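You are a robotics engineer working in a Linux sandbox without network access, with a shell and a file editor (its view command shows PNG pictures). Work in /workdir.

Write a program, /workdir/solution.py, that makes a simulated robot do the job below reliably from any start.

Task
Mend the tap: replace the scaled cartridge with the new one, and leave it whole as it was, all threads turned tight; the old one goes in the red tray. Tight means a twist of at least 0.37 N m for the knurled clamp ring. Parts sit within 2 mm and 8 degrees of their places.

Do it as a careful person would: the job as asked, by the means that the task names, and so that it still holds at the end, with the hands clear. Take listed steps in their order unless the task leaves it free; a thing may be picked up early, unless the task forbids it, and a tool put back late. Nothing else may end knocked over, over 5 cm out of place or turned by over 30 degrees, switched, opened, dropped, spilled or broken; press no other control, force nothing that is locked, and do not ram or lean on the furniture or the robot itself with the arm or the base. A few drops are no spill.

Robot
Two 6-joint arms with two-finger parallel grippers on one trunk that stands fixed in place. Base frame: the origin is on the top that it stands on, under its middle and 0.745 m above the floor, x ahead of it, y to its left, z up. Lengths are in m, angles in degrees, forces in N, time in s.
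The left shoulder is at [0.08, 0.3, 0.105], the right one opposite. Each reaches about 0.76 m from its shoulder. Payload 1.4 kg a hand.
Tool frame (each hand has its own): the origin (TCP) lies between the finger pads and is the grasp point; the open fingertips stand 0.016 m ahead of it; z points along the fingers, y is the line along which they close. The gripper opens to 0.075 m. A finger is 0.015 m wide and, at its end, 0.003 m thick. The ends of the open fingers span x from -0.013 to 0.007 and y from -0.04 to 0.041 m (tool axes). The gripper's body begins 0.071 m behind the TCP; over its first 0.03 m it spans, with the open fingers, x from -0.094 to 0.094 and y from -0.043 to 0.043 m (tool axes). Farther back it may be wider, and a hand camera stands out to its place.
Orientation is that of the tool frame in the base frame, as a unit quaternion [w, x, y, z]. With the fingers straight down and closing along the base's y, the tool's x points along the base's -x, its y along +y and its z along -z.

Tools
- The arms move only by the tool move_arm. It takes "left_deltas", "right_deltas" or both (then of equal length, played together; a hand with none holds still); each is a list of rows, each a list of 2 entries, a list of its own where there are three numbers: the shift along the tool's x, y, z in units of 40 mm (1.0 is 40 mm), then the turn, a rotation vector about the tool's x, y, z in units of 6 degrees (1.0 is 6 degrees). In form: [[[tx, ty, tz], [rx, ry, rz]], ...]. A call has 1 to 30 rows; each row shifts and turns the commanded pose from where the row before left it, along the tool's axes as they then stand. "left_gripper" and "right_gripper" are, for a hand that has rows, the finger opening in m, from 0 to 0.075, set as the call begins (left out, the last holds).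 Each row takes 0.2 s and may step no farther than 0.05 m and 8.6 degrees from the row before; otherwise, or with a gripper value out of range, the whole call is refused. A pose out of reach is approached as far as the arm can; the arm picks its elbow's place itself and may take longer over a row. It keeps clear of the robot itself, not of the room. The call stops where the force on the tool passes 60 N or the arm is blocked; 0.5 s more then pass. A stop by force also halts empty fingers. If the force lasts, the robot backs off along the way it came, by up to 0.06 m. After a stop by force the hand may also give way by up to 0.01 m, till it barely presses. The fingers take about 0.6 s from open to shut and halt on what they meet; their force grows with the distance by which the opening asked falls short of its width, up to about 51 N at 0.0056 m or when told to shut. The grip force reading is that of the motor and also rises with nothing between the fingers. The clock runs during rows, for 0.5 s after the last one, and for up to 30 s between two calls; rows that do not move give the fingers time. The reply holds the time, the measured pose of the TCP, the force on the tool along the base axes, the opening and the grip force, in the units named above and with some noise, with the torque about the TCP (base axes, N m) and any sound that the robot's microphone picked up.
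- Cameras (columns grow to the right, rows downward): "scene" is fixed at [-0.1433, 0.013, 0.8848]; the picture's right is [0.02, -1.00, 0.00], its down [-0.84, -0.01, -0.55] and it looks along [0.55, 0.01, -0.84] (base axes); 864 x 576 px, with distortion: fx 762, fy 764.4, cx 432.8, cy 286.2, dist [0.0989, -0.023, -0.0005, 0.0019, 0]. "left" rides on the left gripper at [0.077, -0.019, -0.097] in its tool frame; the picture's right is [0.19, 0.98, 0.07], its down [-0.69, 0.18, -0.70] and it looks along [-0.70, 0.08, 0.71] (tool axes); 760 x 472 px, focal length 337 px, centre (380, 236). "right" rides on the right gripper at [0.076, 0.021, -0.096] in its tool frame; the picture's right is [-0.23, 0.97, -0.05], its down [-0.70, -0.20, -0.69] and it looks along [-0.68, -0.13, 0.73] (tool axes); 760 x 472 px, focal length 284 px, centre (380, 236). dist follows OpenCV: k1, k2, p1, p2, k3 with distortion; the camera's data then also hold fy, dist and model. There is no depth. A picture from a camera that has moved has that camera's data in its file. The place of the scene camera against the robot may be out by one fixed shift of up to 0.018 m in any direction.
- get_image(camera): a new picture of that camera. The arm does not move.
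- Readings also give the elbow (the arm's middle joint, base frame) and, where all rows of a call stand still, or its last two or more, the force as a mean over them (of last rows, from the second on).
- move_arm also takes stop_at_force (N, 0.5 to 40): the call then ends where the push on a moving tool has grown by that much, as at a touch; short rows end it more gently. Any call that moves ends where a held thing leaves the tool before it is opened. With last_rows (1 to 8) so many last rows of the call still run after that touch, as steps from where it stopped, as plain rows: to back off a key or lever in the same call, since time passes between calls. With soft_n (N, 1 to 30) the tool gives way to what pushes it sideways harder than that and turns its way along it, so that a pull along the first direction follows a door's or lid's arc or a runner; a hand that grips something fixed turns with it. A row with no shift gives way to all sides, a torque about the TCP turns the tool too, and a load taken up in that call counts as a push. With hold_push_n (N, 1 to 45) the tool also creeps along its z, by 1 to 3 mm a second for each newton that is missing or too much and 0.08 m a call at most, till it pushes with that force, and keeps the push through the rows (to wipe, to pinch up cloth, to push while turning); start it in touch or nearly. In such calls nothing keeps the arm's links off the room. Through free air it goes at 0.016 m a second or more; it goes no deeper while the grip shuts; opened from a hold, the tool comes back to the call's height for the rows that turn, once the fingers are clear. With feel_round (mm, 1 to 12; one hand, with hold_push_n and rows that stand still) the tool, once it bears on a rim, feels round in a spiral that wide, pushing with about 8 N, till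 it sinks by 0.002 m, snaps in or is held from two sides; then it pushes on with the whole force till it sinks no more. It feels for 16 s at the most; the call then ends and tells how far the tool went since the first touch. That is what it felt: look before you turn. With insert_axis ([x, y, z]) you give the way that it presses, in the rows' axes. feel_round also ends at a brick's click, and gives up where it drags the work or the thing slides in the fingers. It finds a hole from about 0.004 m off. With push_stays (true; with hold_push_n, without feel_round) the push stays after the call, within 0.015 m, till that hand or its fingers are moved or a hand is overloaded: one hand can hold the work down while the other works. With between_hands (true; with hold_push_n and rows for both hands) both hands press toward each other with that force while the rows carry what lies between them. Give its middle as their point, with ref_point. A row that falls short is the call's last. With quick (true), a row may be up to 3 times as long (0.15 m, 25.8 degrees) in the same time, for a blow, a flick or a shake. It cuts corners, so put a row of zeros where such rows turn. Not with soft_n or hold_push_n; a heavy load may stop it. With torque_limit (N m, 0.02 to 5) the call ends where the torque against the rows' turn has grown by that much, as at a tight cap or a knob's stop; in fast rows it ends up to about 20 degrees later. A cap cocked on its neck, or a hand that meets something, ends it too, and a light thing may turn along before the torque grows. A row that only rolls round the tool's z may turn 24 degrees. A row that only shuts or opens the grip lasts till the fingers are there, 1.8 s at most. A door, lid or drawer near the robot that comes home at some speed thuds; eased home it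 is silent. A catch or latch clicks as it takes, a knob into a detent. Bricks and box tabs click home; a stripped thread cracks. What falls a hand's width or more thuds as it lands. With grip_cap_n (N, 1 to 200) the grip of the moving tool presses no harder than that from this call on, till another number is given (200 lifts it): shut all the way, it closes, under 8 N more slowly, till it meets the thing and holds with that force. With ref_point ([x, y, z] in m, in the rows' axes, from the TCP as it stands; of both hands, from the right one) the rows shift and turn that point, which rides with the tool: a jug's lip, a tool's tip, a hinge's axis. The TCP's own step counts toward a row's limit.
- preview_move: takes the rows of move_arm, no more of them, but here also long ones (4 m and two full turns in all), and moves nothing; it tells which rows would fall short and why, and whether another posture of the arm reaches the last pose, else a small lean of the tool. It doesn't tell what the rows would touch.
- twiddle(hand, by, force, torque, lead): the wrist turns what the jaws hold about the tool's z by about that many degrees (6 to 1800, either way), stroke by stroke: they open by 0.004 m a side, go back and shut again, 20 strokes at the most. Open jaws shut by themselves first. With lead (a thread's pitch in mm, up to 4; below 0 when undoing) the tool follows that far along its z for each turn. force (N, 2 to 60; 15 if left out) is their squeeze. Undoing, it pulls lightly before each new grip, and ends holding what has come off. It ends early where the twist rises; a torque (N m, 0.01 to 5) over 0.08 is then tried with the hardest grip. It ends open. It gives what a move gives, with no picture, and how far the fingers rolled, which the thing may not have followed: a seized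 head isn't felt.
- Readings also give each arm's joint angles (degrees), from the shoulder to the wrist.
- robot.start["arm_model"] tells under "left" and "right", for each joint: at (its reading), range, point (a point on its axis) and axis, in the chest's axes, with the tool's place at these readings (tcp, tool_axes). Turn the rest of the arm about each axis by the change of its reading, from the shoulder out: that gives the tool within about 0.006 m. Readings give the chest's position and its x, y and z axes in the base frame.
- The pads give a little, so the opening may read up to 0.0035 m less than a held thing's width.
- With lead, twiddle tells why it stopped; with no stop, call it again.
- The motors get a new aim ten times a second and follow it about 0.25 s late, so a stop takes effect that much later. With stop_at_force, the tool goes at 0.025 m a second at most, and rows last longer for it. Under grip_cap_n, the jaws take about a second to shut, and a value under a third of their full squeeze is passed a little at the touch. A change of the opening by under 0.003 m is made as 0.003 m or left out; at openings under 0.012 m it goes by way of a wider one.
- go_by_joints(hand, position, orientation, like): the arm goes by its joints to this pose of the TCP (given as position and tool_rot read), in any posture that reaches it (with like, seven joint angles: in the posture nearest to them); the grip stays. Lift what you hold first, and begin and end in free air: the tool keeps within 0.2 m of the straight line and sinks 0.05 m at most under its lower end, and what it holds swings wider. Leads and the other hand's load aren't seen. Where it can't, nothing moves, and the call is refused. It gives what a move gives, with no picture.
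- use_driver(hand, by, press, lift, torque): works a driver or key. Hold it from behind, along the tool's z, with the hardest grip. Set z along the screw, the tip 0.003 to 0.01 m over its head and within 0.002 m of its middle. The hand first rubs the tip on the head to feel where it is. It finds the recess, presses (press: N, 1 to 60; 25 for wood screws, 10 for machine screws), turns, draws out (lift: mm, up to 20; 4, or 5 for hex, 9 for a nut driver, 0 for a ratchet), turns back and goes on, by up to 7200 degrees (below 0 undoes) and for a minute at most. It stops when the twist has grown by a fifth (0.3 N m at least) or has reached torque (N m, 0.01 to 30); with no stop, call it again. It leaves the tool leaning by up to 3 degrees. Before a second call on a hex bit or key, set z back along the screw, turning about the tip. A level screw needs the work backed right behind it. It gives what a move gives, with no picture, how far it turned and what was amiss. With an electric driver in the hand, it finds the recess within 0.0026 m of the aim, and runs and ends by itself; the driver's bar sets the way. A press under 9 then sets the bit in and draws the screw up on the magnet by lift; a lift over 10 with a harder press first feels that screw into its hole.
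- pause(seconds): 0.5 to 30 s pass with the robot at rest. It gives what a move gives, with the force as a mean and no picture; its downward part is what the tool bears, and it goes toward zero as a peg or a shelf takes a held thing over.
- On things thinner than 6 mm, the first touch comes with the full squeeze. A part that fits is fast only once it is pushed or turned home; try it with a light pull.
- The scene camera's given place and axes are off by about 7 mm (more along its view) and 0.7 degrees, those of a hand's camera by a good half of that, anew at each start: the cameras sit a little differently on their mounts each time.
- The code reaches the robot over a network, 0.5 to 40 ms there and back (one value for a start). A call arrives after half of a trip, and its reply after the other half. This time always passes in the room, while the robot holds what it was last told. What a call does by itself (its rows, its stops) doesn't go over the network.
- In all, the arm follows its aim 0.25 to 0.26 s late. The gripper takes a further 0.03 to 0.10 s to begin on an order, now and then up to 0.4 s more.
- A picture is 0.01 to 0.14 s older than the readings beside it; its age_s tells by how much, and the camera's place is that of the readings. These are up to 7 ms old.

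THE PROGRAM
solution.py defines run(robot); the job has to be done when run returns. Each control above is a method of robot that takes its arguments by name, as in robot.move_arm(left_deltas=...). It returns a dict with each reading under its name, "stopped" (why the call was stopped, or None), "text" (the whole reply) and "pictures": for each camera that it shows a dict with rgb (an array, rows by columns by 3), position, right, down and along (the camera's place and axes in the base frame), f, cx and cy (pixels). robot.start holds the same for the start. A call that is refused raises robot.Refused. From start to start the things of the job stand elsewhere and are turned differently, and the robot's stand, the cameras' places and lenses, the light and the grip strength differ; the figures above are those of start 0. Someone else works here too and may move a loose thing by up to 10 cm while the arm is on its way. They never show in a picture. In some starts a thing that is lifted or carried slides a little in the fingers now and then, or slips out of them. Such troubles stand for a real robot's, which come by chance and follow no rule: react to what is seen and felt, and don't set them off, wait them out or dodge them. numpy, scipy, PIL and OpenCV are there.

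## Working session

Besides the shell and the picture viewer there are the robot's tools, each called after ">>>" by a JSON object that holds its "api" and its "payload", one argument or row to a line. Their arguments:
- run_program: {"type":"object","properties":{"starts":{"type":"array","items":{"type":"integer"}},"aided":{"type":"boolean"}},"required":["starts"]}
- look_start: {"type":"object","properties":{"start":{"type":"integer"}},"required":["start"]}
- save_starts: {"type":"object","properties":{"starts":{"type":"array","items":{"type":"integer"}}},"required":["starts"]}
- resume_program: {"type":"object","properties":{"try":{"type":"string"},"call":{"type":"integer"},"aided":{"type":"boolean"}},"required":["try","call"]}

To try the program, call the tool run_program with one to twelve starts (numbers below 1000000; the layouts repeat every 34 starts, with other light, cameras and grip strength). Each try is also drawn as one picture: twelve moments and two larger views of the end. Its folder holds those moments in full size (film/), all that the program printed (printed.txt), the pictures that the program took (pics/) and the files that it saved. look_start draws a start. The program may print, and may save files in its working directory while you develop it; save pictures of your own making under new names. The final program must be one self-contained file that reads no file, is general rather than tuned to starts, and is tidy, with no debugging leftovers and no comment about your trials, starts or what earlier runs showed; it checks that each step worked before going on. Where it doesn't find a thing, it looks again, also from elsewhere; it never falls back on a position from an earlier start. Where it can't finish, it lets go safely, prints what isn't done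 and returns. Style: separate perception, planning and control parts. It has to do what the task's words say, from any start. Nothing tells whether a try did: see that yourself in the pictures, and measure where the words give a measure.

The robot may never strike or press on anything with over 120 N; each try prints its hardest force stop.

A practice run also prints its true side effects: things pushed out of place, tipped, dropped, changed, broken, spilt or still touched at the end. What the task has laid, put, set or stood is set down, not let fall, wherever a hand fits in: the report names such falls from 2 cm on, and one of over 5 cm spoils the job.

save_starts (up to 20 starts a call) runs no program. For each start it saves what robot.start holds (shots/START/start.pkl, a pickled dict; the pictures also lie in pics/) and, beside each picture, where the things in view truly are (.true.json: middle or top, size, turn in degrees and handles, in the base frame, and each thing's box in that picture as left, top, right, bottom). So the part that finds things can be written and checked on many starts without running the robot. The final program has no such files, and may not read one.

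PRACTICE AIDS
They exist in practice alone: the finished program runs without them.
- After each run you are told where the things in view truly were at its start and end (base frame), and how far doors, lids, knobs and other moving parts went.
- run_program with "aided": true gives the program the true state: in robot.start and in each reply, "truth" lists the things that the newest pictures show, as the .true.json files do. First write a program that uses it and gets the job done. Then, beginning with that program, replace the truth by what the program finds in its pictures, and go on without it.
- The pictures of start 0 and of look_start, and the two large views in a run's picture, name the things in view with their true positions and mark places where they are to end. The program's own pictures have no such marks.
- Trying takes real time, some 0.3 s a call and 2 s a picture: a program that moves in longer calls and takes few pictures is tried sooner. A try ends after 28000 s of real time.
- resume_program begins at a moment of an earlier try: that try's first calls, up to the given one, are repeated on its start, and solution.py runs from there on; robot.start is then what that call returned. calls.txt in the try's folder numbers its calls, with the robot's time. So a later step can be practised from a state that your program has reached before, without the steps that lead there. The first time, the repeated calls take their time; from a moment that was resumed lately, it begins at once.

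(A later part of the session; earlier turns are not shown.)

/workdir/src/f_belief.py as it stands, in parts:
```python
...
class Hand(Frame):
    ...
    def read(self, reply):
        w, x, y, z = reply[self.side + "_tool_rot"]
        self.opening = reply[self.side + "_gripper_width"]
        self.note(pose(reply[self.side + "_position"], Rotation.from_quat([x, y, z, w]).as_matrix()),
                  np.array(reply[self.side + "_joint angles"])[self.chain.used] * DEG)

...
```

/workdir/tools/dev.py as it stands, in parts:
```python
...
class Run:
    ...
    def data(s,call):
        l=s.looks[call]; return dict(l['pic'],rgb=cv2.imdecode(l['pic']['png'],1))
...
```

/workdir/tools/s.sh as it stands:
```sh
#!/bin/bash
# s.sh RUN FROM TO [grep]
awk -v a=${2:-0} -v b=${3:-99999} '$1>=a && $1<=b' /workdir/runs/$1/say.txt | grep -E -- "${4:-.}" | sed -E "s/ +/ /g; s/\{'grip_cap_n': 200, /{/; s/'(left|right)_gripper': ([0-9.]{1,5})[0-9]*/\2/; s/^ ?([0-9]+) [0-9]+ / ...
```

```bash
cd /workdir && cat src/d_models.py && cat > /tmp/v.py <<'E'
exec(open('/workdir/tools/dev.py').read())
ims=[]
for n,part in (('031_start42','old'),('031_start44','new'),('031_start45','lever'),('031_start47','ring')):
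    r=Run(n); calls=sorted(r.looks)
    sc=[c for c in calls if r.looks[c]['cam']=='scene'][-1]
    print(n,sc,calls[-5:])
    im=r.data(sc)['rgb'][...,::-1]
    ims.append(cv2.resize(im,(720,480)))
cv2.imwrite('/tmp/a.png',np.vstack([np.hstack(ims[:2]),np.hstack(ims[2:])]))
E
export OMP_NUM_THREADS=1 OPENBLAS_NUM_THREADS=1; python3 /tmp/v.py
```

```text
# ======================================================================================
# Models of the hand and of the things (mm); a thing's origin is the middle of its underside
# ======================================================================================

FINGER = [(-40, -53.0, 7.1, 2.45, 18.7), (-13.1, -28.7, 7.1, 0.85, 7.5),
          (0.5, -16.6, 7.1, 0.05, 5.05), (13.95, -3.8, 6.95, -0.05, 2.8)]
FINGER_ROOT = [(-75, -60, 14, 2, 36), (-40, -54, 8, 2, 20)]
FINGERTIP = shift(1.6 * MM, 0, 14 * MM)
OPEN = 75 * MM
MAST = Lathe([(0, 0), (55, 0), (55, 900), (0, 900)])
FOOTPLATE = box((-52, 52), (-116, 116), (0, 36))  # under each arm, with the room that the robot keeps from it


def hand_solids(opening, weight=0.0):
    """The fingers and the gripper's body in the tool frame."""
    half = opening / MM / 2
    counts = [14] * 4 + [10] * 4 + [8] * 4 + [0] * 4 + [3] * 4
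    margin = 0.0 if weight else 0.7
    solids = [box((-45, 30), (-70, 70), (-110, -66), weight=0)]
    for side in (-1, 1):
        def sections(table):
            return [(z + margin, x0 - margin, x1 + margin, *sorted((side * (half + y0), side * (half + y1 + margin))))
                    for z, x0, x1, y0, y1 in table]
        solids += [Loft(sections(FINGER), colour="dark", weight=weight, counts=counts),
                   Loft(sections(FINGER_ROOT), weight=0)]
    return solids


class Model:
    """What a thing looks like.

    A clue is a patch that gives it away: a colour (None for many edges), a radius and a middle. The thing looks
    the same after a turn by period (degrees; 0 if it is round). bulk is what it fills, and roughness tells how
    far off its solids may be.
    """

    def __init__(self, name, solids, clues, period, bulk=None, roughness=1.0):
        self.name, self.solids, self.bulk = name, solids, bulk or solids
        self.clues = [(colour, radius * MM, np.array(middle) * MM) for colour, radius, middle in clues]
        _, self.size, self.middle = self.clues[0]
        self.period, self.roughness = period * DEG, roughness
        self.hull = np.vstack([apply(solid.frame, solid.hull()) for solid in solids])

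    def attitudes(self):
        """The orientations in which it is searched for."""
        return [turn(z=angle) for angle in np.arange(0, self.period, 7.5 * DEG)]

    def lowest(self, place):
        return apply(place, self.hull)[:, 2].min()


class Tray(Model):
    FLOOR = 4 * MM

    def __init__(self, name, colour, x, y, height):
        outside = Loft([(0, 3 - x, x - 3, 3 - y, y - 3), (height, -x, x, -y, y)], colour=colour, spacing=3.5)
        walls = [box(*spans, (0, height)) for side in (-1, 1)
                 for spans in ((sorted((side * x, side * (x - 5))), (-y, y)),
                               ((-x, x), sorted((side * y, side * (y - 5)))))]
        super().__init__(name, [outside], [(colour, (x + y) / 2, (0, 0, height / 2))], 90 if x == y else 180,
                         walls, roughness=7.0)
        self.half = np.array([x, y]) * MM


class Leaflet(Model):
    def __init__(self):
        sheet = shift(y=-74 * MM) @ turn(x=-30 * DEG)
        frames = ((-210, 210), (0, 297)), ((-201, 0), (7, 136)), ((0, 201), (136, 265)), ((-101, 101), (7, 265))
        super().__init__("leaflet", [Panel(x, z, sheet) for x, z in frames], [(None, 120, (0, 0, 128))], 360,
                         [box((-220, 220), (-8, 30), (0, 305), frame=sheet)], roughness=3.0)

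    def attitudes(self):
        """It is put up to be read, so it faces the robot."""
        return [attitude for attitude in super().attitudes() if attitude[0, 1] > 0.4]


class Part(Model):
    """A part of the tap.

    In the tap it sits at the height seat. It comes free when it has risen by travel, and is above everything
    when it has risen by lift. It is gripped with the fingertips at the height tips, where it is so wide, and with
    the hand turned by one of directions (degrees). push gives a firm and the hardest force to seat it with
    while it is held. A part that snaps into place has a crown: the height and the width at which to press on it.

    After a fall it may lie in one of lies (degrees about x and y), and is then taken by one of its makeshift
    grips. Tilted by up to righting (degrees), it comes upright by itself. It may also hang on the stem in one of
    hooks: a tilt, and how far aside and how high its middle is.
    """

    def __init__(self, *looks, seat, travel, lift, tips, width, push, lies, makeshift, righting, crown=None,
                 directions=range(0, 360, 10), square=False, roll_axis=None, hooks=()):
        super().__init__(*looks)
        self.seat, self.travel, self.lift, self.tips, self.width = np.array([seat, travel, lift, tips, width]) * MM
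        self.push, self.crown, self.directions, self.square = push, crown, np.array(directions) * DEG, square
        self.lies, self.makeshift, self.righting, self.roll_axis = lies, makeshift, righting * DEG, roll_axis
        self.hooks = hooks

    def attitudes(self):
        result = []
        for pitch, roll in [(0, 0), *self.lies]:
            lie = turn(x=pitch * DEG) @ turn(y=roll * DEG)
            count = 30 if self.period else 1 + round(17 * np.sin(tilt(lie)))
            result += [turn(z=2 * np.pi * k / count) @ lie for k in range(count)]
        return result

    def perches(self, angle):
        """Poses in which it may hang on the tap, on its way in or hooked over the stem, and their slack in mm."""
        result = [(shift(z=self.seat + rise) @ turn(z=angle), 1 + 2 * (rise / self.travel) ** 2)
                  for rise in np.arange(0, self.travel + 5 * MM, 5 * MM)]
        for side, (lean, aside, height) in itertools.product(range(0, 360, 30), self.hooks):
            result.append((turn(z=side * DEG) @ shift(aside * MM, 0, height * MM) @ turn(y=lean * DEG)
                           @ turn(z=angle - side * DEG) @ pose(-self.middle), 3))
        return result

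    def squared(self, direction):
        """The direction of a grip once the fingers have turned the part to lie flat against them."""
        return direction - self.square * wrap(direction, np.pi / 2)

    def grip(self, direction, lean):
        """The tool's pose in the part's frame."""
        return turn(z=direction) @ shift(0.5 * MM, 0, self.tips) @ leaning(0, lean) @ inverse(FINGERTIP)


def grips_at(frame, width, directions=range(0, 360, 12), leans=range(-180, 180, 6)):
    """Tool poses with the fingertips at the origin of a frame, and how wide the thing is there."""
    leaned = np.array([leaning(0, lean * DEG) @ inverse(FINGERTIP) for lean in leans])
    return np.vstack([frame @ turn(z=direction * DEG) @ leaned for direction in directions]), width * MM


def cartridge(name, colour):
    solids = [Lathe([(0, 0), (17.6, 0), (17.6, 36.1), (12, 36.1), (12, 47.3), (0, 47.9)], colour=colour),
              box((-4.55, 4.55), (-4.55, 4.55), (47.9, 67.6), spacing=1.0),
              box((-3.3, 3.3), (-21.1, -17.2), (22.5, 34), colour=colour, spacing=1.0)]
    return Part(name, solids, [(colour, 20, (0, 0, 25))], 360,
                seat=86, travel=34.1, lift=34.1, tips=55.5, width=8.3, push=(20, 40), square=True,
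                directions=[flat + askew for flat in range(0, 360, 90) for askew in (0, -15, 15)],
                lies=[(25, 0), (68, 0), (90, 0), (112, 0)], makeshift=[grips_at(shift(z=22 * MM), 36)], righting=22,
                hooks=[(13, 4, 141), (27, 8, 137), (42, 11, 136), (58, 13, 134), (75, 14, 133)])


PLATE_TOP = 20.4 * MM
THREAD_LENGTH, THREAD_LEAD = 4.5 * MM, 1.5 * MM / (2 * np.pi)
HANDLE = shift(0, -52 * MM, 24.9 * MM) @ turn(x=-8.8 * DEG)
ANY_TILT = [(angle, 0) for angle in range(30, 181, 30)]

TAP = Model("tap", [box((-65, 65), (-55, 55), (-0.5, 20.4), colour="blue", spacing=2.5),
                    Lathe([(0, 20.4), (30.8, 20.4), (30.8, 22), (28.1, 25), (28.1, 104), (0, 104)]),
                    Lathe([(18.35, 104), (21.1, 104), (21.1, 120.1), (18.35, 120.1)]).smooth_at(0),
                    rod((0, -20, 57.6), (0, -106, 79.1), 10.2),
                    rod((0, -106, 79.1), (0, -118.5, 77.6), 10.2),
                    rod((0, -106, 79), (0, -106.1, 56), 9, weight=0)], [("blue", 60, (0, 0, 15))], 360)
GREY_TRAY = Tray("grey tray", "blue", 100, 120, 12)
RED_TRAY = Tray("red tray", "red", 65, 65, 28)
LEAFLET = Leaflet()
OLD_CARTRIDGE = cartridge("old cartridge", None)
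NEW_CARTRIDGE = cartridge("new cartridge", "blue")
RING = Part("clamp ring",
            [Lathe([(21.3, 0), (24.9, 0), (24.9, 16.4), (12.6, 16.4), (12.6, 11.2), (21.3, 11.2)]).smooth_at(5)],
            [("brass", 25, (0, 0, 10)), (None, 25, (0, 0, 10))], 0,
            seat=110, travel=12.3, lift=44, tips=6.5, width=49, push=(4, 4),
            lies=ANY_TILT, makeshift=[grips_at(shift(z=8 * MM), 49)], righting=42,
            hooks=[(20, 7, 133), (40, 12, 138)])
DOME = Part("dome",
            [Lathe([(26, 0), (28.05, 0), (28.05, 23.3), (25.2, 28.3), (19, 31.5), (13.2, 33), (13.2, 31), (26, 24)])
             .smooth_at(7)],
            [(None, 28, (0, 0, 18))], 0,
            seat=104, travel=23.4, lift=50, tips=8.5, width=55.4, push=(20, 20), crown=(31.5, 34),
            lies=ANY_TILT, makeshift=[grips_at(shift(z=13 * MM), 55.4)], righting=42,
            hooks=[(20, 7, 139), (39, 14, 137)])
LEVER = Part("lever",
             [Lathe([(0, 0), (19.07, 0), (19.07, 23.4), (0, 23.4)]),
              Loft([(17, -8.9, 8.9, 17, 21.9), (85.8, -8.9, 8.9, 27.7, 32.5)], turn(x=90 * DEG)),
              Lathe([(0, 23.4), (8.8, 23.4), (8.8, 32.7), (5.3, 34.7), (0, 34.7)], colour="red")],
             [(None, 30, (0, -20, 18)), ("red", 9, (0, 0, 30))], 360,
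             seat=140.5, travel=13.4, lift=13.4, tips=8.5, width=37, push=(20, 20), crown=(23.4, 25),
             directions=(70, 80, 90, 100, 110),
             lies=[(20, 0), (-20, 0), (0, 35), (0, -35), (7, 90), (7, -90), (8, 138), (8, -138), (2, 180)],
             makeshift=[grips_at(HANDLE @ turn(y=side * 90 * DEG), width, (90, 270), range(-6, 46, 6))
                        for side, width in enumerate((17.8, 4.9, 17.8, 4.9))], righting=40, roll_axis=(0, 1, 0))
031_start42 180 [178, 180, 182, 185, 187]
031_start44 224 [220, 222, 224, 226, 228]
031_start45 180 [476, 481, 482, 495, 496]
031_start47 117 [199, 204, 206, 211, 218]
```

View /tmp/a.png

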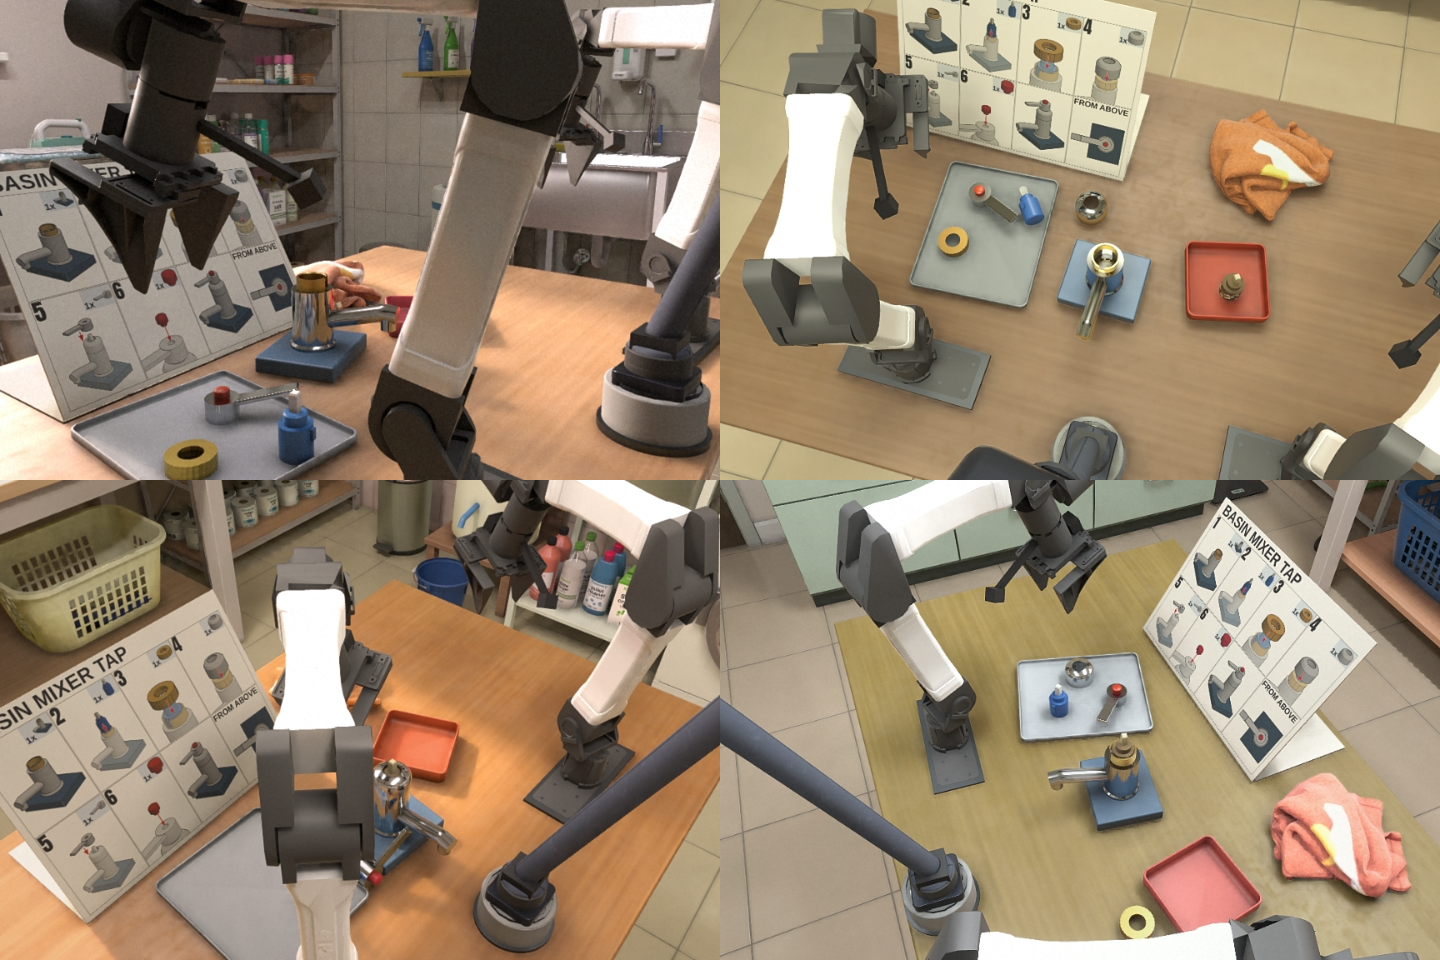

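```bash
cd /workdir && W=150 tools/s.sh 031_start47 186 219 | head -70; echo; W=150 tools/s.sh 031_start45 39 200 '>|see|search|!!' | head -90
```

```text
186 l 2 [314.0 102.5 159.0] w8.1 g59 F [0 0 4] Tz0.00 
186 bear miss [0.5 0.2 0.1 0.2 0.2 -0.1] ontap[-0.7 0.3 11.8 -0.2 0.4 -0.1]
187 l 2 [313.8 102.5 153.2] w8.1 g58 F [1 -0 3] Tz-0.01 
187 bear miss [0.4 0.1 -0.8 0.3 0.2 0.0] ontap[-0.7 0.2 6.0 -0.2 0.5 -0.0]
188 l 2 [313.5 101.8 147.8] w8.1 g58 F [2 -2 5] Tz-0.04 
188 bear miss [0.1 -0.6 -0.4 0.2 0.2 -0.1] ontap[0.1 0 0.5 -0.2 0.4 -0.1]
189 l 1 [313.7 102.2 147.8] w8.1 g58 F [2 -1 5] Tz0.00 
189 bear miss [0.3 -0.2 0.5 0.2 0.2 -0.1] ontap[-0.3 0.2 0.5 -0.2 0.4 -0.1]
190 l 3 [313.5 102.9 147.3] w8.1 g58 F [-0 -0 7] Tz0.01 
190 bear miss [0.2 0.5 0 0.0 0 0.1] ontap[-0.8 0.2 0 0.1 0.3 0.1]
191 l 3 [312.3 102.5 147.1] w8.1 g58 F [-0 2 11] Tz0.03 
191 bear miss [-1.0 0.1 -0.2 0 0 -0.3] ontap[-0.3 -0.9 -0.3 0.1 0.2 -0.3]
192 l 3 [312.8 103.5 146.8] w8.1 g58 F [-1 1 14] Tz0.00 
192 bear miss [-0.5 1.1 -0.3 0.3 0.4 0.0] ontap[-1.6 -1.0 -0.7 -0.4 0.5 -0.0]
193 l 3 [311.3 103.3 146.3] w8.1 g57 F [-1 2 17] Tz-0.12 
193 bear miss [-2.0 0.9 -0.5 0.2 0.3 -0.1] ontap[-1.2 -2.4 -1.2 -0.3 0.4 -0.1]
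193 >let_go_on_tap new cartridge
194 l 3 [313.6 102.6 147.9] w8.1 g58 F [-1 2 -2] Tz-0.03 
195 l 1 {0.028} [313.6 102.2 148.0] w28.1 g0 F [0 0 0] Tz0.01 
196 l 3 [315.6 101.5 170.9] w28.1 g0 F [-2 3 -2] Tz0.00 
197 l 4 {0.075} [289.3 104.1 194.1] w74.8 g0 F [-0 0 -3] Tz-0.07 
198 see l tap 0.72/0.72 n443 d[0.6 -0.4 0.9 0.1 -0.1 -0.0] err[0 -7 0 -2]
198 see l new cartridge 0.65/0.66 n281 d[-0.3 -0.2 -1.1 -0.4 0.2 1.3] ontap[-0.2 -0.2 -0.7 -0.4 0.2 1.3] TRUE[1 1 0 0 0 -0]
199 see r tap 0.42/0.42 n580 d[0.3 -0.2 -0.5 -0.1 0 0.0] err[0 -7 0 -2]
199 see r new cartridge 0.62/0.63 n76 d[0.2 -0.1 0.2 -0.2 -0.6 -0.1] ontap[-0.1 -0.2 -0.5 -0.6 -0.4 1.1] TRUE[1 1 0 0 0 -0]
199 >confirm_seated new cartridge
199 >attempt screw_on clamp ring
199 >screw_on clamp ring
199 >is_on_thread clamp ring
199 >put_on clamp ring
199 >fetch clamp ring
199 >pick_up clamp ring _ choose_grip
199 >rest right
200 r 5 [313.5 64.5 43.0] w0.0 g45 F [3 1 2] Tz-0.02 
201 r 6 [314.1 28.0 88.6] w0.0 g44 F [-0 0 -2] Tz-0.09 
202 r 13 {0.075} [312.3 -380.6 202.2] w75.0 g0 F [1 1 0] Tz-0.03 
202 >grasp left clamp ring choose_grip
203 l 8 {0.075} [237.4 -130.5 64.6] w74.8 g0 F [-2 7 -2] Tz-0.02 
204 see l clamp ring 0.67/0.67 n218 d[-1.0 0.8 3.9 -0.2 -0.1 -0.1] err[-6 -7 -0 -0]
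205 l 4 {0.074} [259.1 -124.0 36.3] w74.8 g0 F [-0 1 0] Tz0.02 
206 see l clamp ring 0.67/0.67 n215 d[1.8 1.4 0.7 0 0.1 0.3] err[-6 -7 -0 0]
207 l 2 [261.3 -123.1 22.0] w74.8 g0 F [0 -1 1] Tz0.02 
207 >close_on left clamp ring _
208 l 1 {0.0} [261.7 -123.1 21.7] w48.9 g58 F [-1 0 2] Tz0.02 
209 l 3 [263.0 -123.9 45.9] w48.9 g58 F [2 -4 -0] Tz-0.05 
209 >hold_tap
209 !! TROUBLE Unreachable no reachable pose to hold the tap
209 >recover _
209 >get_clear
209 >screw_on clamp ring
209 >is_on_thread clamp ring
209 >put_on clamp ring
209 >fetch clamp ring
209 >pick_up clamp ring _ choose_grip
209 >hold_tap
209 !! TROUBLE Unreachable no reachable pose to hold the tap
209 >recover _
209 >get_clear
209 >screw_on clamp ring
209 >is_on_thread clamp ring
209 >put_on clamp ring
209 >fetch clamp ring
209 >pick_up clamp ring _ choose_grip
209 >hold_tap
209 !! TROUBLE Unreachable no reachable pose to hold the tap
209 >recover _
209 >get_clear
209 >screw_on clamp ring
209 >is_on_thread clamp ring
209 >put_on clamp ring

39 !! TEST DROP lever ['take_off', 'pull_off']
43 !! TROUBLE Dropped the lever slipped out of the fingers
43 >recover _
43 >get_clear
43 >rest right left
47 >seek lever _ 0.25
47 >inspect lever
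47 >rest right
49 see l tap 0.56/0.54 n222 d[-0.9 0.2 -0.1 0 0 0.1] err[1 -6 2 -0]
49 see l grey tray None n0 d[0 0 0.0 0 0 0.0] err[2 -4 1 -0]
49 see l red tray 0.80/0.80 n71 d[0.2 0 -0.3 0 0.0 0.3] err[-1 -8 1 -0]
49 see l new cartridge None n0 d[0.0 0 0 0 0 -0.0] err[4 -4 1 180]
49 see l leaflet 0.66/0.66 n202 d[-0.8 -1.3 0.2 0 0 0.1] err[7 -5 5 -1]
51 see l tap 0.54/0.53 n410 d[-1.4 -2.4 -1.1 -0.4 0.1 0.1] err[1 -6 2 -0]
51 see l grey tray None n0 d[0.0 0 0.0 0 0 -0.0] err[2 -4 1 -0]
51 see l red tray 0.80/0.79 n201 d[-0.5 -0.1 -0.1 0 0 -0.3] err[-1 -8 1 -1]
51 see l new cartridge None n0 d[0.0 0 0 0.0 0 -0.0] err[4 -4 1 180]
51 see l leaflet None n0 d[0 0 0.0 0 0 -0.0] err[7 -5 5 -1]
51 >rest right left
53 see s tap False 0.25/0.25 n801 d[0 0 0 0.0 0 0.0] err[1 -6 2 -0]
53 see s grey tray 0.85/0.84 n66 d[0.2 0.1 0 0.0 0 0.0] err[2 -4 1 -0]
53 see s red tray 0.68/0.69 n168 d[0.2 0 -0.1 0 0 0.0] err[-1 -8 1 -1]
53 see s new cartridge None n0 d[0.0 0 0 0 0.0 -0.0] err[4 -4 1 180]
53 see s leaflet 0.59/0.62 n352 d[0.3 1.4 1.5 0.2 0.1 -0.1] err[8 -4 5 -1]
53 search scene lever 0.21 [-26 -4 31 98 -83 33]
53 >rest right left
55 see l tap 0.50/0.50 n936 d[-0.2 0.7 -0.8 -0.1 0.1 0.1] err[1 -6 3 -0]
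55 see l grey tray 0.77/0.78 n123 d[0 -0.5 0.1 0 0 -0.0] err[3 -4 1 -0]
55 see l red tray 0.60/0.59 n129 d[0.2 0 -0.1 0 0.0 0.2] err[-1 -8 1 -0]
55 see l new cartridge 0.65/0.65 n273 d[1.1 -0.1 0.2 -0.1 0.1 -0.2] err[4 -4 1 180]
55 see l leaflet 0.71/0.71 n259 d[0.6 -0.3 0.8 0.2 0 -0.1] err[8 -5 5 -1]
55 search left lever 0.30 [202 90 14 -14 -88 20]
55 see l lever 0.59/0.59 n260 d[-1.9 -3.9 0.3 -6.0 2.9 17.8] err[53 16 27 -50]
55 >inspect lever
55 >rest right
57 see l tap 0.52/0.52 n803 d[1.4 1.9 1.1 0.1 -0.2 0.1] err[1 -7 2 -0]
57 see l grey tray 0.79/0.76 n121 d[-0.2 -0.5 0.1 0 0 -0.2] err[3 -4 0 -0]
57 see l red tray 0.57/0.57 n88 d[0.6 0 -0.2 0 0.0 0.4] err[-0 -8 0 -0]
57 see l new cartridge 0.71/0.71 n277 d[1.2 0.6 0.6 0 0 -0.1] err[4 -3 1 180]
57 see l leaflet 0.78/0.78 n202 d[0.1 -0.4 0.3 0.1 0 -0.0] err[7 -5 5 -1]
57 search left lever 0.28 [201 86 15 -8 -89 2]
59 see l tap 0.51/0.51 n682 d[-1.1 -0.2 0.5 0.2 0.2 -0.1] err[1 -7 2 -0]
59 see l grey tray None n0 d[0.0 0 0 0 0 0.0] err[3 -4 1 -0]
59 see l red tray 0.63/0.63 n230 d[0.3 0 -0.4 0.1 0 -0.1] err[-0 -8 1 -0]
59 see l new cartridge None n0 d[0 0 0 0 0 0.0] err[4 -4 1 180]
59 see l leaflet None n0 d[0 0 0 0 0 0.0] err[7 -5 5 -1]
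59 search left lever 0.25 [178 77 24 -52 -168 -7]
60 see s tap 0.45/0.45 n550 d[-0.3 -0.6 0 -0.1 0 -0.0] err[1 -7 2 -1]
60 see s grey tray 0.94/0.93 n103 d[0.2 0.1 0 0.0 0 0.0] err[3 -5 1 -0]
60 see s red tray 0.67/0.67 n129 d[0.1 0 -0.1 0 0 0.0] err[-0 -8 1 -0]
60 see s new cartridge None n0 d[0.0 0 0.0 0 0 -0.0] err[4 -4 1 180]
60 see s leaflet 0.58/0.58 n647 d[-2.0 -1.4 -0.4 -0.2 0 0.3] err[7 -5 5 -1]
60 search scene lever 0.20 [275 -236 41 -113 91 49]
60 >rest right left
63 see r tap 0.49/0.49 n945 d[0.6 0.5 -1.8 0 -0.2 0.3] err[2 -7 2 -0]
63 see r grey tray 0.80/0.80 n278 d[-0.1 -0.4 -0.8 0 0.1 -0.1] err[3 -5 1 -0]
63 see r red tray 0.71/0.71 n188 d[-0.6 -0.5 -0.4 0.1 0 -0.2] err[0 -9 0 -0]
63 see r new cartridge 0.53/0.63 n155 d[0.5 0.5 -1.2 -0.1 0.1 0.2] err[4 -4 1 180]
63 see r leaflet 0.52/0.52 n351 d[1.0 0.3 -0.3 -0.1 0 -0.1] err[7 -5 5 -1]
63 search right lever 0.27 [435 -141 40 11 132 6]
64 see s tap False 0.25/0.25 n799 d[0.0 0 0 0 0 -0.0] err[1 -7 3 -0]
64 see s grey tray 0.84/0.85 n66 d[0.1 0.1 0 0.0 0 0.0] err[3 -5 1 -0]
64 see s red tray 0.68/0.68 n211 d[0.1 0 -0.1 0 0 0.0] err[0 -9 1 -0]
64 see s new cartridge None n0 d[0.0 0 0.0 0 0 -0.0] err[4 -4 1 180]
64 see s leaflet 0.60/0.63 n341 d[0.4 0.7 0.9 0.1 0 -0.1] err[8 -5 5 -1]
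64 search scene lever 0.19 [189 -138 30 -161 80 -5]
64 >rest right left
67 see l tap None n0 d[0.0 0 0 0 0 -0.0] err[1 -7 3 -0]
67 see l grey tray 0.91/0.91 n143 d[0.9 -0.2 -0.3 0.1 -0.1 -0.0] err[3 -4 1 -0]
67 see l red tray None n0 d[0.0 0 0.0 0 0 0.0] err[0 -9 1 -0]
67 see l new cartridge None n0 d[0 0 0.0 0 0 -0.0] err[4 -3 1 180]
67 see l leaflet 0.67/0.67 n267 d[2.4 -2.5 -2.2 -0.4 0 -0.4] err[8 -5 5 -1]
67 search left lever 0.31 [620 -190 40 140 -17 59]
67 see l lever 0.46/0.46 n103 d[-0.1 -0.5 0.1 -2.4 0.5 0.6] err[472 -259 53 27]
67 >inspect lever
67 >rest left
70 see r tap None n0 d[0.0 0 0 0 0.0 -0.0] err[1 -7 3 -0]
70 see r grey tray None n0 d[0.0 0 0.0 0 0.0 -0.0] err[4 -4 1 -0]
70 see r red tray None n0 d[0 0 0 0 0 0.0] err[0 -9 1 -0]
70 see r new cartridge None n0 d[0 0 0.0 0 0 0.0] err[4 -3 1 180]
70 see r leaflet None n0 d[0 0 0.0 0 0 -0.0] err[8 -5 5 -1]
70 search right lever 0.17 [606 -192 14 52 7 165]
72 see r tap None n0 d[0.0 0 0.0 0 0 -0.0] err[1 -7 3 -0]
72 see r grey tray None n0 d[0.0 0 0.0 0 0 0.0] err[4 -4 1 -0]
72 see r red tray None n0 d[0.0 0 0.0 0 0 0.0] err[0 -9 1 -0]
72 see r new cartridge None n0 d[0 0 0 0.0 0 -0.0] err[4 -3 1 180]
72 see r leaflet None n0 d[0.0 0 0 0 0 0.0] err[8 -5 5 -1]
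72 search right lever 0.26 [649 -168 38 155 -2 79]
73 see s tap False 0.28/0.28 n783 d[0.0 0 0 0 0 -0.0] err[1 -7 3 -0]
73 see s grey tray 0.85/0.84 n67 d[0.1 0.1 0 0 0.0 0.0] err[4 -4 1 -0]
```

```bash
cd /workdir && cat src/i_control.py | sed -n 1,200p; cat tools/snap.py; ls runs/031_start44 | head -40
```

```text
# ======================================================================================
# Control of one arm, whose joints are springs with friction
# ======================================================================================

FAST, NEAR, SLOW, CREEP = (0.042, 8.2 * DEG), (0.016, 6 * DEG), (0.004, 2 * DEG), (0.001, 1 * DEG)


class Stopped(Trouble):
    """A move ended before its last row."""


class Dropped(Trouble):
    """What the hand held has left it."""

    def __init__(self, thing):
        super().__init__("the " + thing.name + " slipped out of the fingers")
        self.thing = thing


class Arm:
    """Moves an arm along joint readings. A pace is the longest shift and turn of one row."""
    STIFFNESS = np.array([80.0, 80.0, 80.0, 10.0, 10.0, 10.0])
    FRICTION = np.array([0.1, 0.24, 0.27, 0.22, 0.1, 0.15]) * DEG
    LONGEST_LEAD = 0.2

    def __init__(self, robot, world, hand, both):
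        self.robot, self.world, self.hand, self.side, self.chain = robot, world, hand, hand.side, hand.chain
        self.aim, self.sag, self.way = hand.joints, np.zeros(6), np.zeros(6)
        self.reply, self.both, self.heard = robot.start, both, ""

    def take(self, reply):
        for arm in self.both:
            arm.reply = reply
            arm.hand.read(reply)
            arm.heard += "".join(line for line in reply["text"].splitlines() if line.startswith("heard"))

    def holds(self, part):
        return abs(self.hand.opening - part.width) < 3.5 * MM and self.is_gripping()

    def is_gripping(self):
        return self.hand.opening > 1 * MM and self.reply[self.side + "_finger_force"] > 3

    def regain(self):
        """After a stop it is not known what the arm is told, so it is told to stay where it is."""
        self.aim = self.hand.joints
        try:
            self.take(self.robot.go_by_joints(hand=self.side, position=list(self.reply[self.side + "_position"]),
                                              orientation=list(self.reply[self.side + "_tool_rot"]),
                                              like=list(self.reply[self.side + "_joint angles"])))
        except self.robot.Refused:
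            pass

    def send(self, aims, opening=None, **options):
        """Plays one row to each aim."""
        poses = self.chain.forward(np.vstack([self.aim, aims]))
        rows = [[(step[:3] / 0.04).tolist(), (step[3:] / (6 * DEG)).tolist()]
                for step in np.round(as_six(inverse(poses[:-1]) @ poses[1:]), 9)]
        if opening is not None:
            options[self.side + "_gripper"] = float(np.clip(opening, 0, OPEN))
        for first in range(0, len(rows), 30):
            self.take(self.robot.move_arm(**{self.side + "_deltas": rows[first:first + 30]}, **options))
            self.aim = aims[:first + 30][-1]
            problem = self.reply["stopped"] or ("out of reach" in self.reply["text"] and "a pose was out of reach")
            for arm in self.both if problem else ():
                arm.regain()
            for held in filter(None, map(self.world.held_by, self.world.hands)):
                if held.parent.opening < max(held.width - 7 * MM, 0.3 * held.width):
                    held.lose()
                    raise Dropped(held)
            if problem:
                raise Stopped(str(problem))

    def follow(self, way, lead, pace, **options):
        """Goes along joint readings, with an aim that leads them by so much at the end."""
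        way = np.vstack([self.hand.joints, way])

        def rows_needed(joints):
            poses = self.chain.forward(joints)
            steps = as_six(inverse(poses[:-1]) @ poses[1:])
            return np.r_[0, np.cumsum(np.maximum(length(steps[:, :3]) / pace[0], length(steps[:, 3:]) / pace[1]) + 1e-9)]

        share = rows_needed(way)[:, None] / rows_needed(way)[-1]
        aims = np.clip(way + (1 - share) * (self.aim - way[0]) + share * lead,
                       self.chain.low + 0.3 * DEG, self.chain.high - 0.3 * DEG)
        aims[0] = self.aim
        gone = rows_needed(aims)
        speeds = np.ones(1) if gone[-1] < 0.6 else np.r_[0.7, np.ones(int(np.ceil(max(gone[-1] - 1.1, 0)))), 0.45]
        marks = np.cumsum(speeds) / speeds.sum() * gone[-1]
        self.send(np.array([np.interp(marks, gone, column) for column in aims.T]).T, **options)

    def through(self, targets):
        """The joint readings for a run of true tool poses."""
        joints, short = self.hand.readings_for(targets, self.hand.joints)
        if short.max() > 1 * MM or self.chain.margin(joints[-1]) < -1 * DEG:
            raise Unreachable("a pose is out of reach")
        return joints

    def line(self, *targets):
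        """The joint readings along straight lines from where the tool is through the targets."""
        return self.through([blend(A, B, share) for A, B in zip((self.hand.place, *targets), targets)
                             for share in np.linspace(0.1, 1, 10)])

    def lead_for(self, way):
        """By how much the aim has to lead so that friction stops each joint at the end of the way."""
        gaps = way[-1] - np.vstack([self.hand.joints, way])
        for joint, column in enumerate(gaps.T):
            clear = column[np.abs(column) > min(0.5 * DEG, np.abs(column).max() * 0.9)]
            if len(clear) and abs(clear[-1]) > 0.04 * DEG:
                self.way[joint] = np.sign(clear[-1])
        return self.sag + self.way * self.FRICTION

    def move(self, way, pace, **options):
        """Moves through free air, and learns from where the arm comes to rest."""
        self.follow(way, self.lead_for(way), pace, **options)
        self.sag = np.clip(self.sag + 0.3 * np.clip(way[-1] - self.hand.joints, -0.5 * DEG, 0.5 * DEG), -DEG, DEG)

    def slide(self, target, pace=NEAR, **options):
        self.move(self.line(target), pace, **options)

    def toward(self, target, **options):
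        """Goes straight toward a pose, as far as the arm reaches."""
        targets = [blend(self.hand.place, target, share) for share in np.linspace(0.1, 1, 10)]
        joints, short = self.hand.readings_for(targets, self.hand.joints)
        within = (short < 1 * MM) & (self.chain.margin(joints) > -1 * DEG)
        self.move(np.vstack([self.hand.joints, joints[within]]), NEAR, **options)

    def rise(self, height):
        self.toward(raised(self.hand.place, height))

    def back_off(self):
        """Leaves what the open fingers are round, for a place from which the camera sees it."""
        target = lookout(self.hand.place)
        self.toward(drawn(self.hand.place, 22 * MM))
        self.toward(target, opening=OPEN)

    def is_over(self, target, tolerance):
        return length((target[:3, 3] - self.hand.position)[:2]) < tolerance

    def settle(self, target, tolerance, tries=2):
        """Corrects the hand's place until it is within the tolerance sideways, and twice that in height."""
        for _ in range(tries):
            if length((target[:3, 3] - self.hand.position) * [1, 1, 0.5]) < tolerance:
                return
            self.slide(target)

    def bear(self, way, force=(0, 0, 0), pace=NEAR, twist=0.0, **options):
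        """Goes along joint readings and ends up with a force at the fingertips and a twist about the vertical."""
        tool, slopes = self.chain.slopes(way[-1] + self.hand.offsets)
        wrench = np.r_[force, np.cross(tool[:3, :3] @ FINGERTIP[:3, 3], force) + twist * UP]
        lead = wrench @ slopes / self.STIFFNESS
        lead /= max(length(slopes[:3] @ lead) / self.LONGEST_LEAD, 1)
        self.follow(way, self.lead_for(way) + lead, pace, **options)

    def wind(self, way, limit, force=(0, 0, 0)):
        """Turns along joint readings until the twist has grown by the limit. Tells whether it did."""
        try:
            self.bear(way, force, FAST, torque_limit=limit)
        except Stopped:
            return True
        return False

    def twist(self):
        """The torque about the vertical that the hand puts on what it holds."""
        return -self.reply[self.side + "_wrist_torque"][2]

    def relax(self):
        self.follow([self.hand.joints], self.sag, FAST)

    def fingers(self, opening, force=200):
        self.send([self.aim], opening, grip_cap_n=force)

    def release(self, part):
        """Opens the fingers round a part, after taking off any strain that would make the hand spring away."""
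        if np.abs(self.aim - self.hand.joints - self.sag).max() > 0.5 * DEG:
            self.relax()
        self.fingers(part.width + 0.02)

    def touch_down(self, target, deepest=20 * MM):
        """Lowers the hand to a pose, and on below it, until something stops it. Tells whether something did."""
        for depth in np.arange(4 * MM, deepest, 4 * MM):
            self.bear(self.line(raised(target, -depth)), pace=SLOW)
            if self.hand.position[2] > target[2, 3] - depth + 2.5 * MM:
                return True
        return False


# ---------------- development only: state snapshots ----------------
def snapshot(world):
    F=world.filter.frames
    return dict(cov=world.filter.covariance.copy(),frames=[dict(pose=f.pose.copy(),parent=F.index(f.parent) if f.parent else None,
        **{k:(np.copy(getattr(f,k)) if isinstance(getattr(f,k),np.ndarray) else getattr(f,k)) for k in ('seated','errors','joints','opening') if hasattr(f,k)}) for f in F])
def restore(world,s):
    F=world.filter.frames; n=len(s['cov']); world.filter.covariance[:n,:n]=s['cov']
    for f,d in zip(F,s['frames']):
        for k,v in d.items(): setattr(f,k,(F[v] if v is not None else None) if k=='parent' else (np.copy(v) if isinstance(v,np.ndarray) else v))
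TRUE_NAMES={'tap':'spare basin mixer','grey tray':'grey spares tray','red tray':'red tray','old cartridge':'scaled cartridge','new cartridge':'new cartridge','clamp ring':'clamp ring','dome':'dome cover','lever':'mixer lever','leaflet':'mixer leaflet'}
TRUE_OFFS={'spare basin mixer':32,'new cartridge':1.7,'scaled cartridge':1.7,'mixer lever':33.4,'mixer leaflet':-22.5}
def true_place(tr,name):
    for t in tr or []:
        if TRUE_NAMES.get(name,name) in t['name'] and 'foot_top_z' in t:
            return shift(*t['centre'][:2],t['foot_top_z'][0])@turn(z=t['yaw']*DEG)@shift(y=TRUE_OFFS.get(t['name'],0)*MM)
def f1(v,n=1): return '['+' '.join('%.*f'%(n,x) for x in np.ravel(v))+']'
def six(T,n=1):
    s=as_six(T); return f1(np.r_[s[:3]*1000,s[3:]/DEG],n)
calls.txt
film
film.png
looks.pkl
moves.pkl
pics
printed.txt
say.txt
solution.py
state_0.pkl
state_11.pkl
state_163.pkl
state_194.pkl
state_209.pkl
state_214.pkl
state_228.pkl
state_229.pkl
state_42.pkl
state_57.pkl
state_98.pkl
```

```bash
cd /workdir && sed -n 60,230p src/f_belief.py; sed -n 55,100p src/e_arm.py
```

```text
    def seen_from(self, other):
        return other.estimate().inverse() @ self.estimate()

    @property
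    def place(self):
        """The pose in the base frame."""
        return self.parent.place @ self.pose if self.parent else self.pose

    @property
    def position(self):
        return self.place[:3, 3]

    def within(self, other):
        return inverse(other.place) @ self.place

    def correct(self, change):
        self.pose = self.pose @ nudge(change)

    def loosen(self, covariance):
        self.filter.covariance[self.slots, self.slots] += covariance

    def attach(self, parent, T, covariance, inherited=(0, 0, 0, 0, 0, 0)):
        """Puts the frame at T in a new parent; the marked parts of its error stay what they were."""
        change = np.eye(len(self.filter.covariance))
        change[self.slots] = self.seen_from(parent).slopes * np.array(inherited)[:, None]
        self.filter.covariance = change @ self.filter.covariance @ change.T
        self.parent, self.pose = parent, T
        self.loosen(covariance)


class Hand(Frame):
    """Where a tool truly is. Each joint is off its reading by a steady offset and by play that changes."""
    OFFSET, PLAY = 1.8 * DEG, 0.35 * DEG

    def __init__(self, filter_, start, side):
        super().__init__(filter_, None, None, np.diag(np.repeat([self.OFFSET, self.PLAY], 6) ** 2))
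        self.side, self.chain, self.errors = side, Chain(start, side), np.zeros(12)
        self.joints, self.troubled = self.chain.home, []  # troubled: postures in which something went wrong
        self.read(start)
        mount = inverse(self.chain.forward(self.joints)) @ Picture(start["pictures"][side]).given
        self.camera, self.given_mount = Frame(filter_, self, mount, doubt((2.5, 2.5, 4), 0.35)), mount
        self.bulk = Bulk(self.chain, mount[:3, 3])

    @property
    def offsets(self):
        return self.errors[:6] + self.errors[6:]

    def read(self, reply):
        w, x, y, z = reply[self.side + "_tool_rot"]
        self.opening = reply[self.side + "_gripper_width"]
        self.note(pose(reply[self.side + "_position"], Rotation.from_quat([x, y, z, w]).as_matrix()),
                  np.array(reply[self.side + "_joint angles"])[self.chain.used] * DEG)

    def note(self, tool, angles):
        """Takes in a new reading of the tool's pose. The farther a joint has gone, the less is known of its play."""
        joints = self.chain.solve(tool, angles, -10 * DEG)[0][0]
        travel = np.abs(joints - self.joints)
        keep = np.ones(len(self.filter.covariance))
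        keep[self.slots][6:] = np.exp(-np.minimum(travel / (10 * DEG), 0.03) - travel / (25 * DEG)
                                      - travel.max() / (80 * DEG))
        self.filter.covariance *= np.outer(keep, keep)
        self.filter.covariance += np.diag((1 - keep ** 2) * self.PLAY ** 2)
        self.joints = joints
        self.correct(self.errors * (keep[self.slots] - 1))

    def strain(self):
        """Notes that a great load has come or gone, under which the joints give unread."""
        self.loosen(np.diag(np.repeat([0, 1 * DEG], 6) ** 2))

    def correct(self, change):
        self.errors = self.errors + change
        self.pose = self.chain.forward(self.joints + self.offsets)

    def own_slopes(self):
        slopes = np.kron(np.eye(2), self.pose[:3, :3].T) @ self.chain.slopes(self.joints + self.offsets)[1]
        return np.c_[slopes, slopes]

    def readings_for(self, targets, near=None):
        """The joint readings at which the tool is truly at each target, and by how far it falls short."""
        joints, short = self.chain.solve(targets, near, -6 * DEG)
        return joints - self.offsets, short

    def balls(self, joints=None, opening=None, **load):
        joints = self.joints if joints is None else joints
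        return self.bulk.balls(joints + self.offsets, self.opening if opening is None else opening, **load)


class Thing(Frame):
    """A thing of the job. It has no parent while it is not known where it is."""

    def __init__(self, filter_, model):
        super().__init__(filter_, None, np.eye(4), doubt(1, 1))
        self.model, self.name, self.seated = model, model.name, False
        self.makeshift = None  # the width at which it is gripped, if that is not by its proper grip

    @property
    def width(self):
        return self.makeshift or self.model.width

    @property
    def middle(self):
        return apply(self.place, self.model.middle)

    def attach(self, *arguments, **options):
        super().attach(*arguments, **options)
        self.seated = False

    def lose(self):
        self.parent, self.pose, self.seated = None, self.place, False


class World:
    """All frames that the job needs."""

    def __init__(self, start):
        self.filter = Filter()
        self.table = Frame(self.filter, None, np.eye(4), doubt((0, 0, 7), 0))
        self.hands = self.left, self.right = [Hand(self.filter, start, side) for side in ("left", "right")]
        scene = Frame(self.filter, None, Picture(start["pictures"]["scene"]).given, doubt((9, 9, 14), 0.6))
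        self.cameras = {"scene": scene, "left": self.left.camera, "right": self.right.camera}
        self.things = [Thing(self.filter, model) for model in (
            TAP, GREY_TRAY, RED_TRAY, OLD_CARTRIDGE, NEW_CARTRIDGE, RING, DOME, LEVER, LEAFLET)]
        (self.tap, self.grey_tray, self.red_tray, self.old, self.new, self.ring, self.dome, self.lever,
         self.leaflet) = self.things
        for part in (self.old, self.ring, self.dome, self.lever):
            self.seat(part)

    def seat(self, part):
        part.attach(self.tap, shift(z=part.model.seat), doubt(0.1, 0.1))
        part.seated = True

    def hold(self, hand, part, T):
        """Notes that a part is in the fingers, which fix it best along the line on which they close."""
        part.attach(hand, T, doubt((0.8, 0.15, 1), (0.4, 1.2, 0.4), inverse(T)) + doubt(0, (0, 0, 1.5)))

    def known(self, frame):
        return frame in (self.table, *self.hands) or (frame is not None and self.known(frame.parent))

    def held_by(self, hand):
        return next((thing for thing in self.things if thing.parent is hand), None)

    def members(self, thing):
        """A thing and the parts that are seated in it."""
        return [thing] + [part for part in self.things if part.seated and part.parent is thing]

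    def inside(self, tray, positions):
        """How far positions lie within the outline of a tray."""
        return (tray.model.half - np.abs(apply(inverse(tray.place), positions)[..., :2])).min(-1)

    def floor(self, positions):
        """The height of what a thing would stand on at each position."""
        height = np.zeros(np.shape(positions)[:-1])
        for tray in filter(self.known, (self.grey_tray, self.red_tray)):
            height = np.where(self.inside(tray, positions) > 0, Tray.FLOOR, height)
        if self.known(self.tap):
            beside_plate = TAP.solids[0].beyond(apply(inverse(self.tap.place), positions))[..., :2].max(-1)
            height = np.where(beside_plate < 0, PLATE_TOP, height)
        return height + self.table.position[2]

    def resting(self, part, place):
        """A pose, raised or lowered until the part rests on what is under it."""
        return shift(z=self.floor(place[:3, 3]) - part.model.lowest(place)) @ place

    def stand(self, thing, place, covariance, **options):
        """Notes that a thing rests on the table or in a tray, at a pose in the base frame."""
        thing.attach(self.table, inverse(self.table.place) @ place, covariance, **options)
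            pull = (error[:, None] @ slopes)[:, 0]
            free = ~np.where(pull > 0, joints >= self.high - spare, joints <= self.low + spare)
            slopes = slopes * free[:, None]
            step = np.linalg.solve(slopes.swapaxes(1, 2) @ slopes + 1e-6 * np.eye(6), (pull * free)[..., None])[..., 0]
            if np.abs(step).max() < 1e-5:
                break
            step /= np.maximum(1, np.abs(step).max(1, keepdims=True) / 0.3)
            joints = np.clip(joints + step, self.low + spare, self.high - spare)
        return joints, length(error)

    def margin(self, joints):
        """How far the nearest joint is from its end."""
        return np.minimum(joints - self.low, self.high - joints).min(-1)


class Bulk:
    """Balls that cover an arm, from the base to the fingers."""

    def __init__(self, chain, camera):
        self.chain, self.camera = chain, camera / MM
        shoulder, elbow, wrist = chain.points[1:4]
        self.trunk = [(0, chain.foot + UP * z, 0.04) for z in (0.03, 0.07)]
        self.trunk += [(2, shoulder + share * (elbow - shoulder), 0.036) for share in (0, 0.17, 0.34, 0.51, 0.7)]
        self.limb = [(3, elbow + share * (wrist - elbow), 0.05 - 0.012 * share) for share in np.linspace(0, 1, 6)]
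        self.limb += [(4, apply(chain.tool, np.array(point) * MM), 0.035) for point in ((-108, 0, -165), (-85, 0, -210))]
        self.first_of_hand = len(self.trunk) + len(self.limb)

    def hand(self, opening):
        """Rows of x, y, z and radius in the tool frame."""
        rows = [(-43, 0, -165, 35), (-43, 0, -120, 35), (*self.camera + (6, 0, -7), 21),
                (*self.camera * (0.45, 0.6, 1.15), 12)]
        for side, half in ((-1, -opening / MM / 2), (1, opening / MM / 2)):
            rows += [(x, side * 27, -88, 19) for x in (-78, -46, -12)]
            rows += [(x, half + side * y, z, r) for x, y, z, r in (
                (0, 17, -62, 16), (-44, 17, -62, 16), (-1, 10, -36, 9), (-42, 10, -36, 9),
                (3, 4, -12, 4), (-24, 4, -12, 4), (2, 1.5, 11, 2))]
        return np.array(rows) * MM

    def balls(self, joints, opening, load=np.zeros((0, 3))):
        """Their middles for each posture, and their radii; load are more points in the tool frame."""
        hand = np.vstack([self.hand(opening), np.c_[load, np.zeros(len(load))]])
        links, points, radii = zip(*self.trunk, *self.limb, *((6, apply(self.chain.tool, b[:3]), b[3]) for b in hand))
        frames = self.chain.links(joints)[..., list(links), :3, :]
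        return (frames @ np.c_[np.array(points), np.ones(len(points))][..., None])[..., 0], np.array(radii)
```

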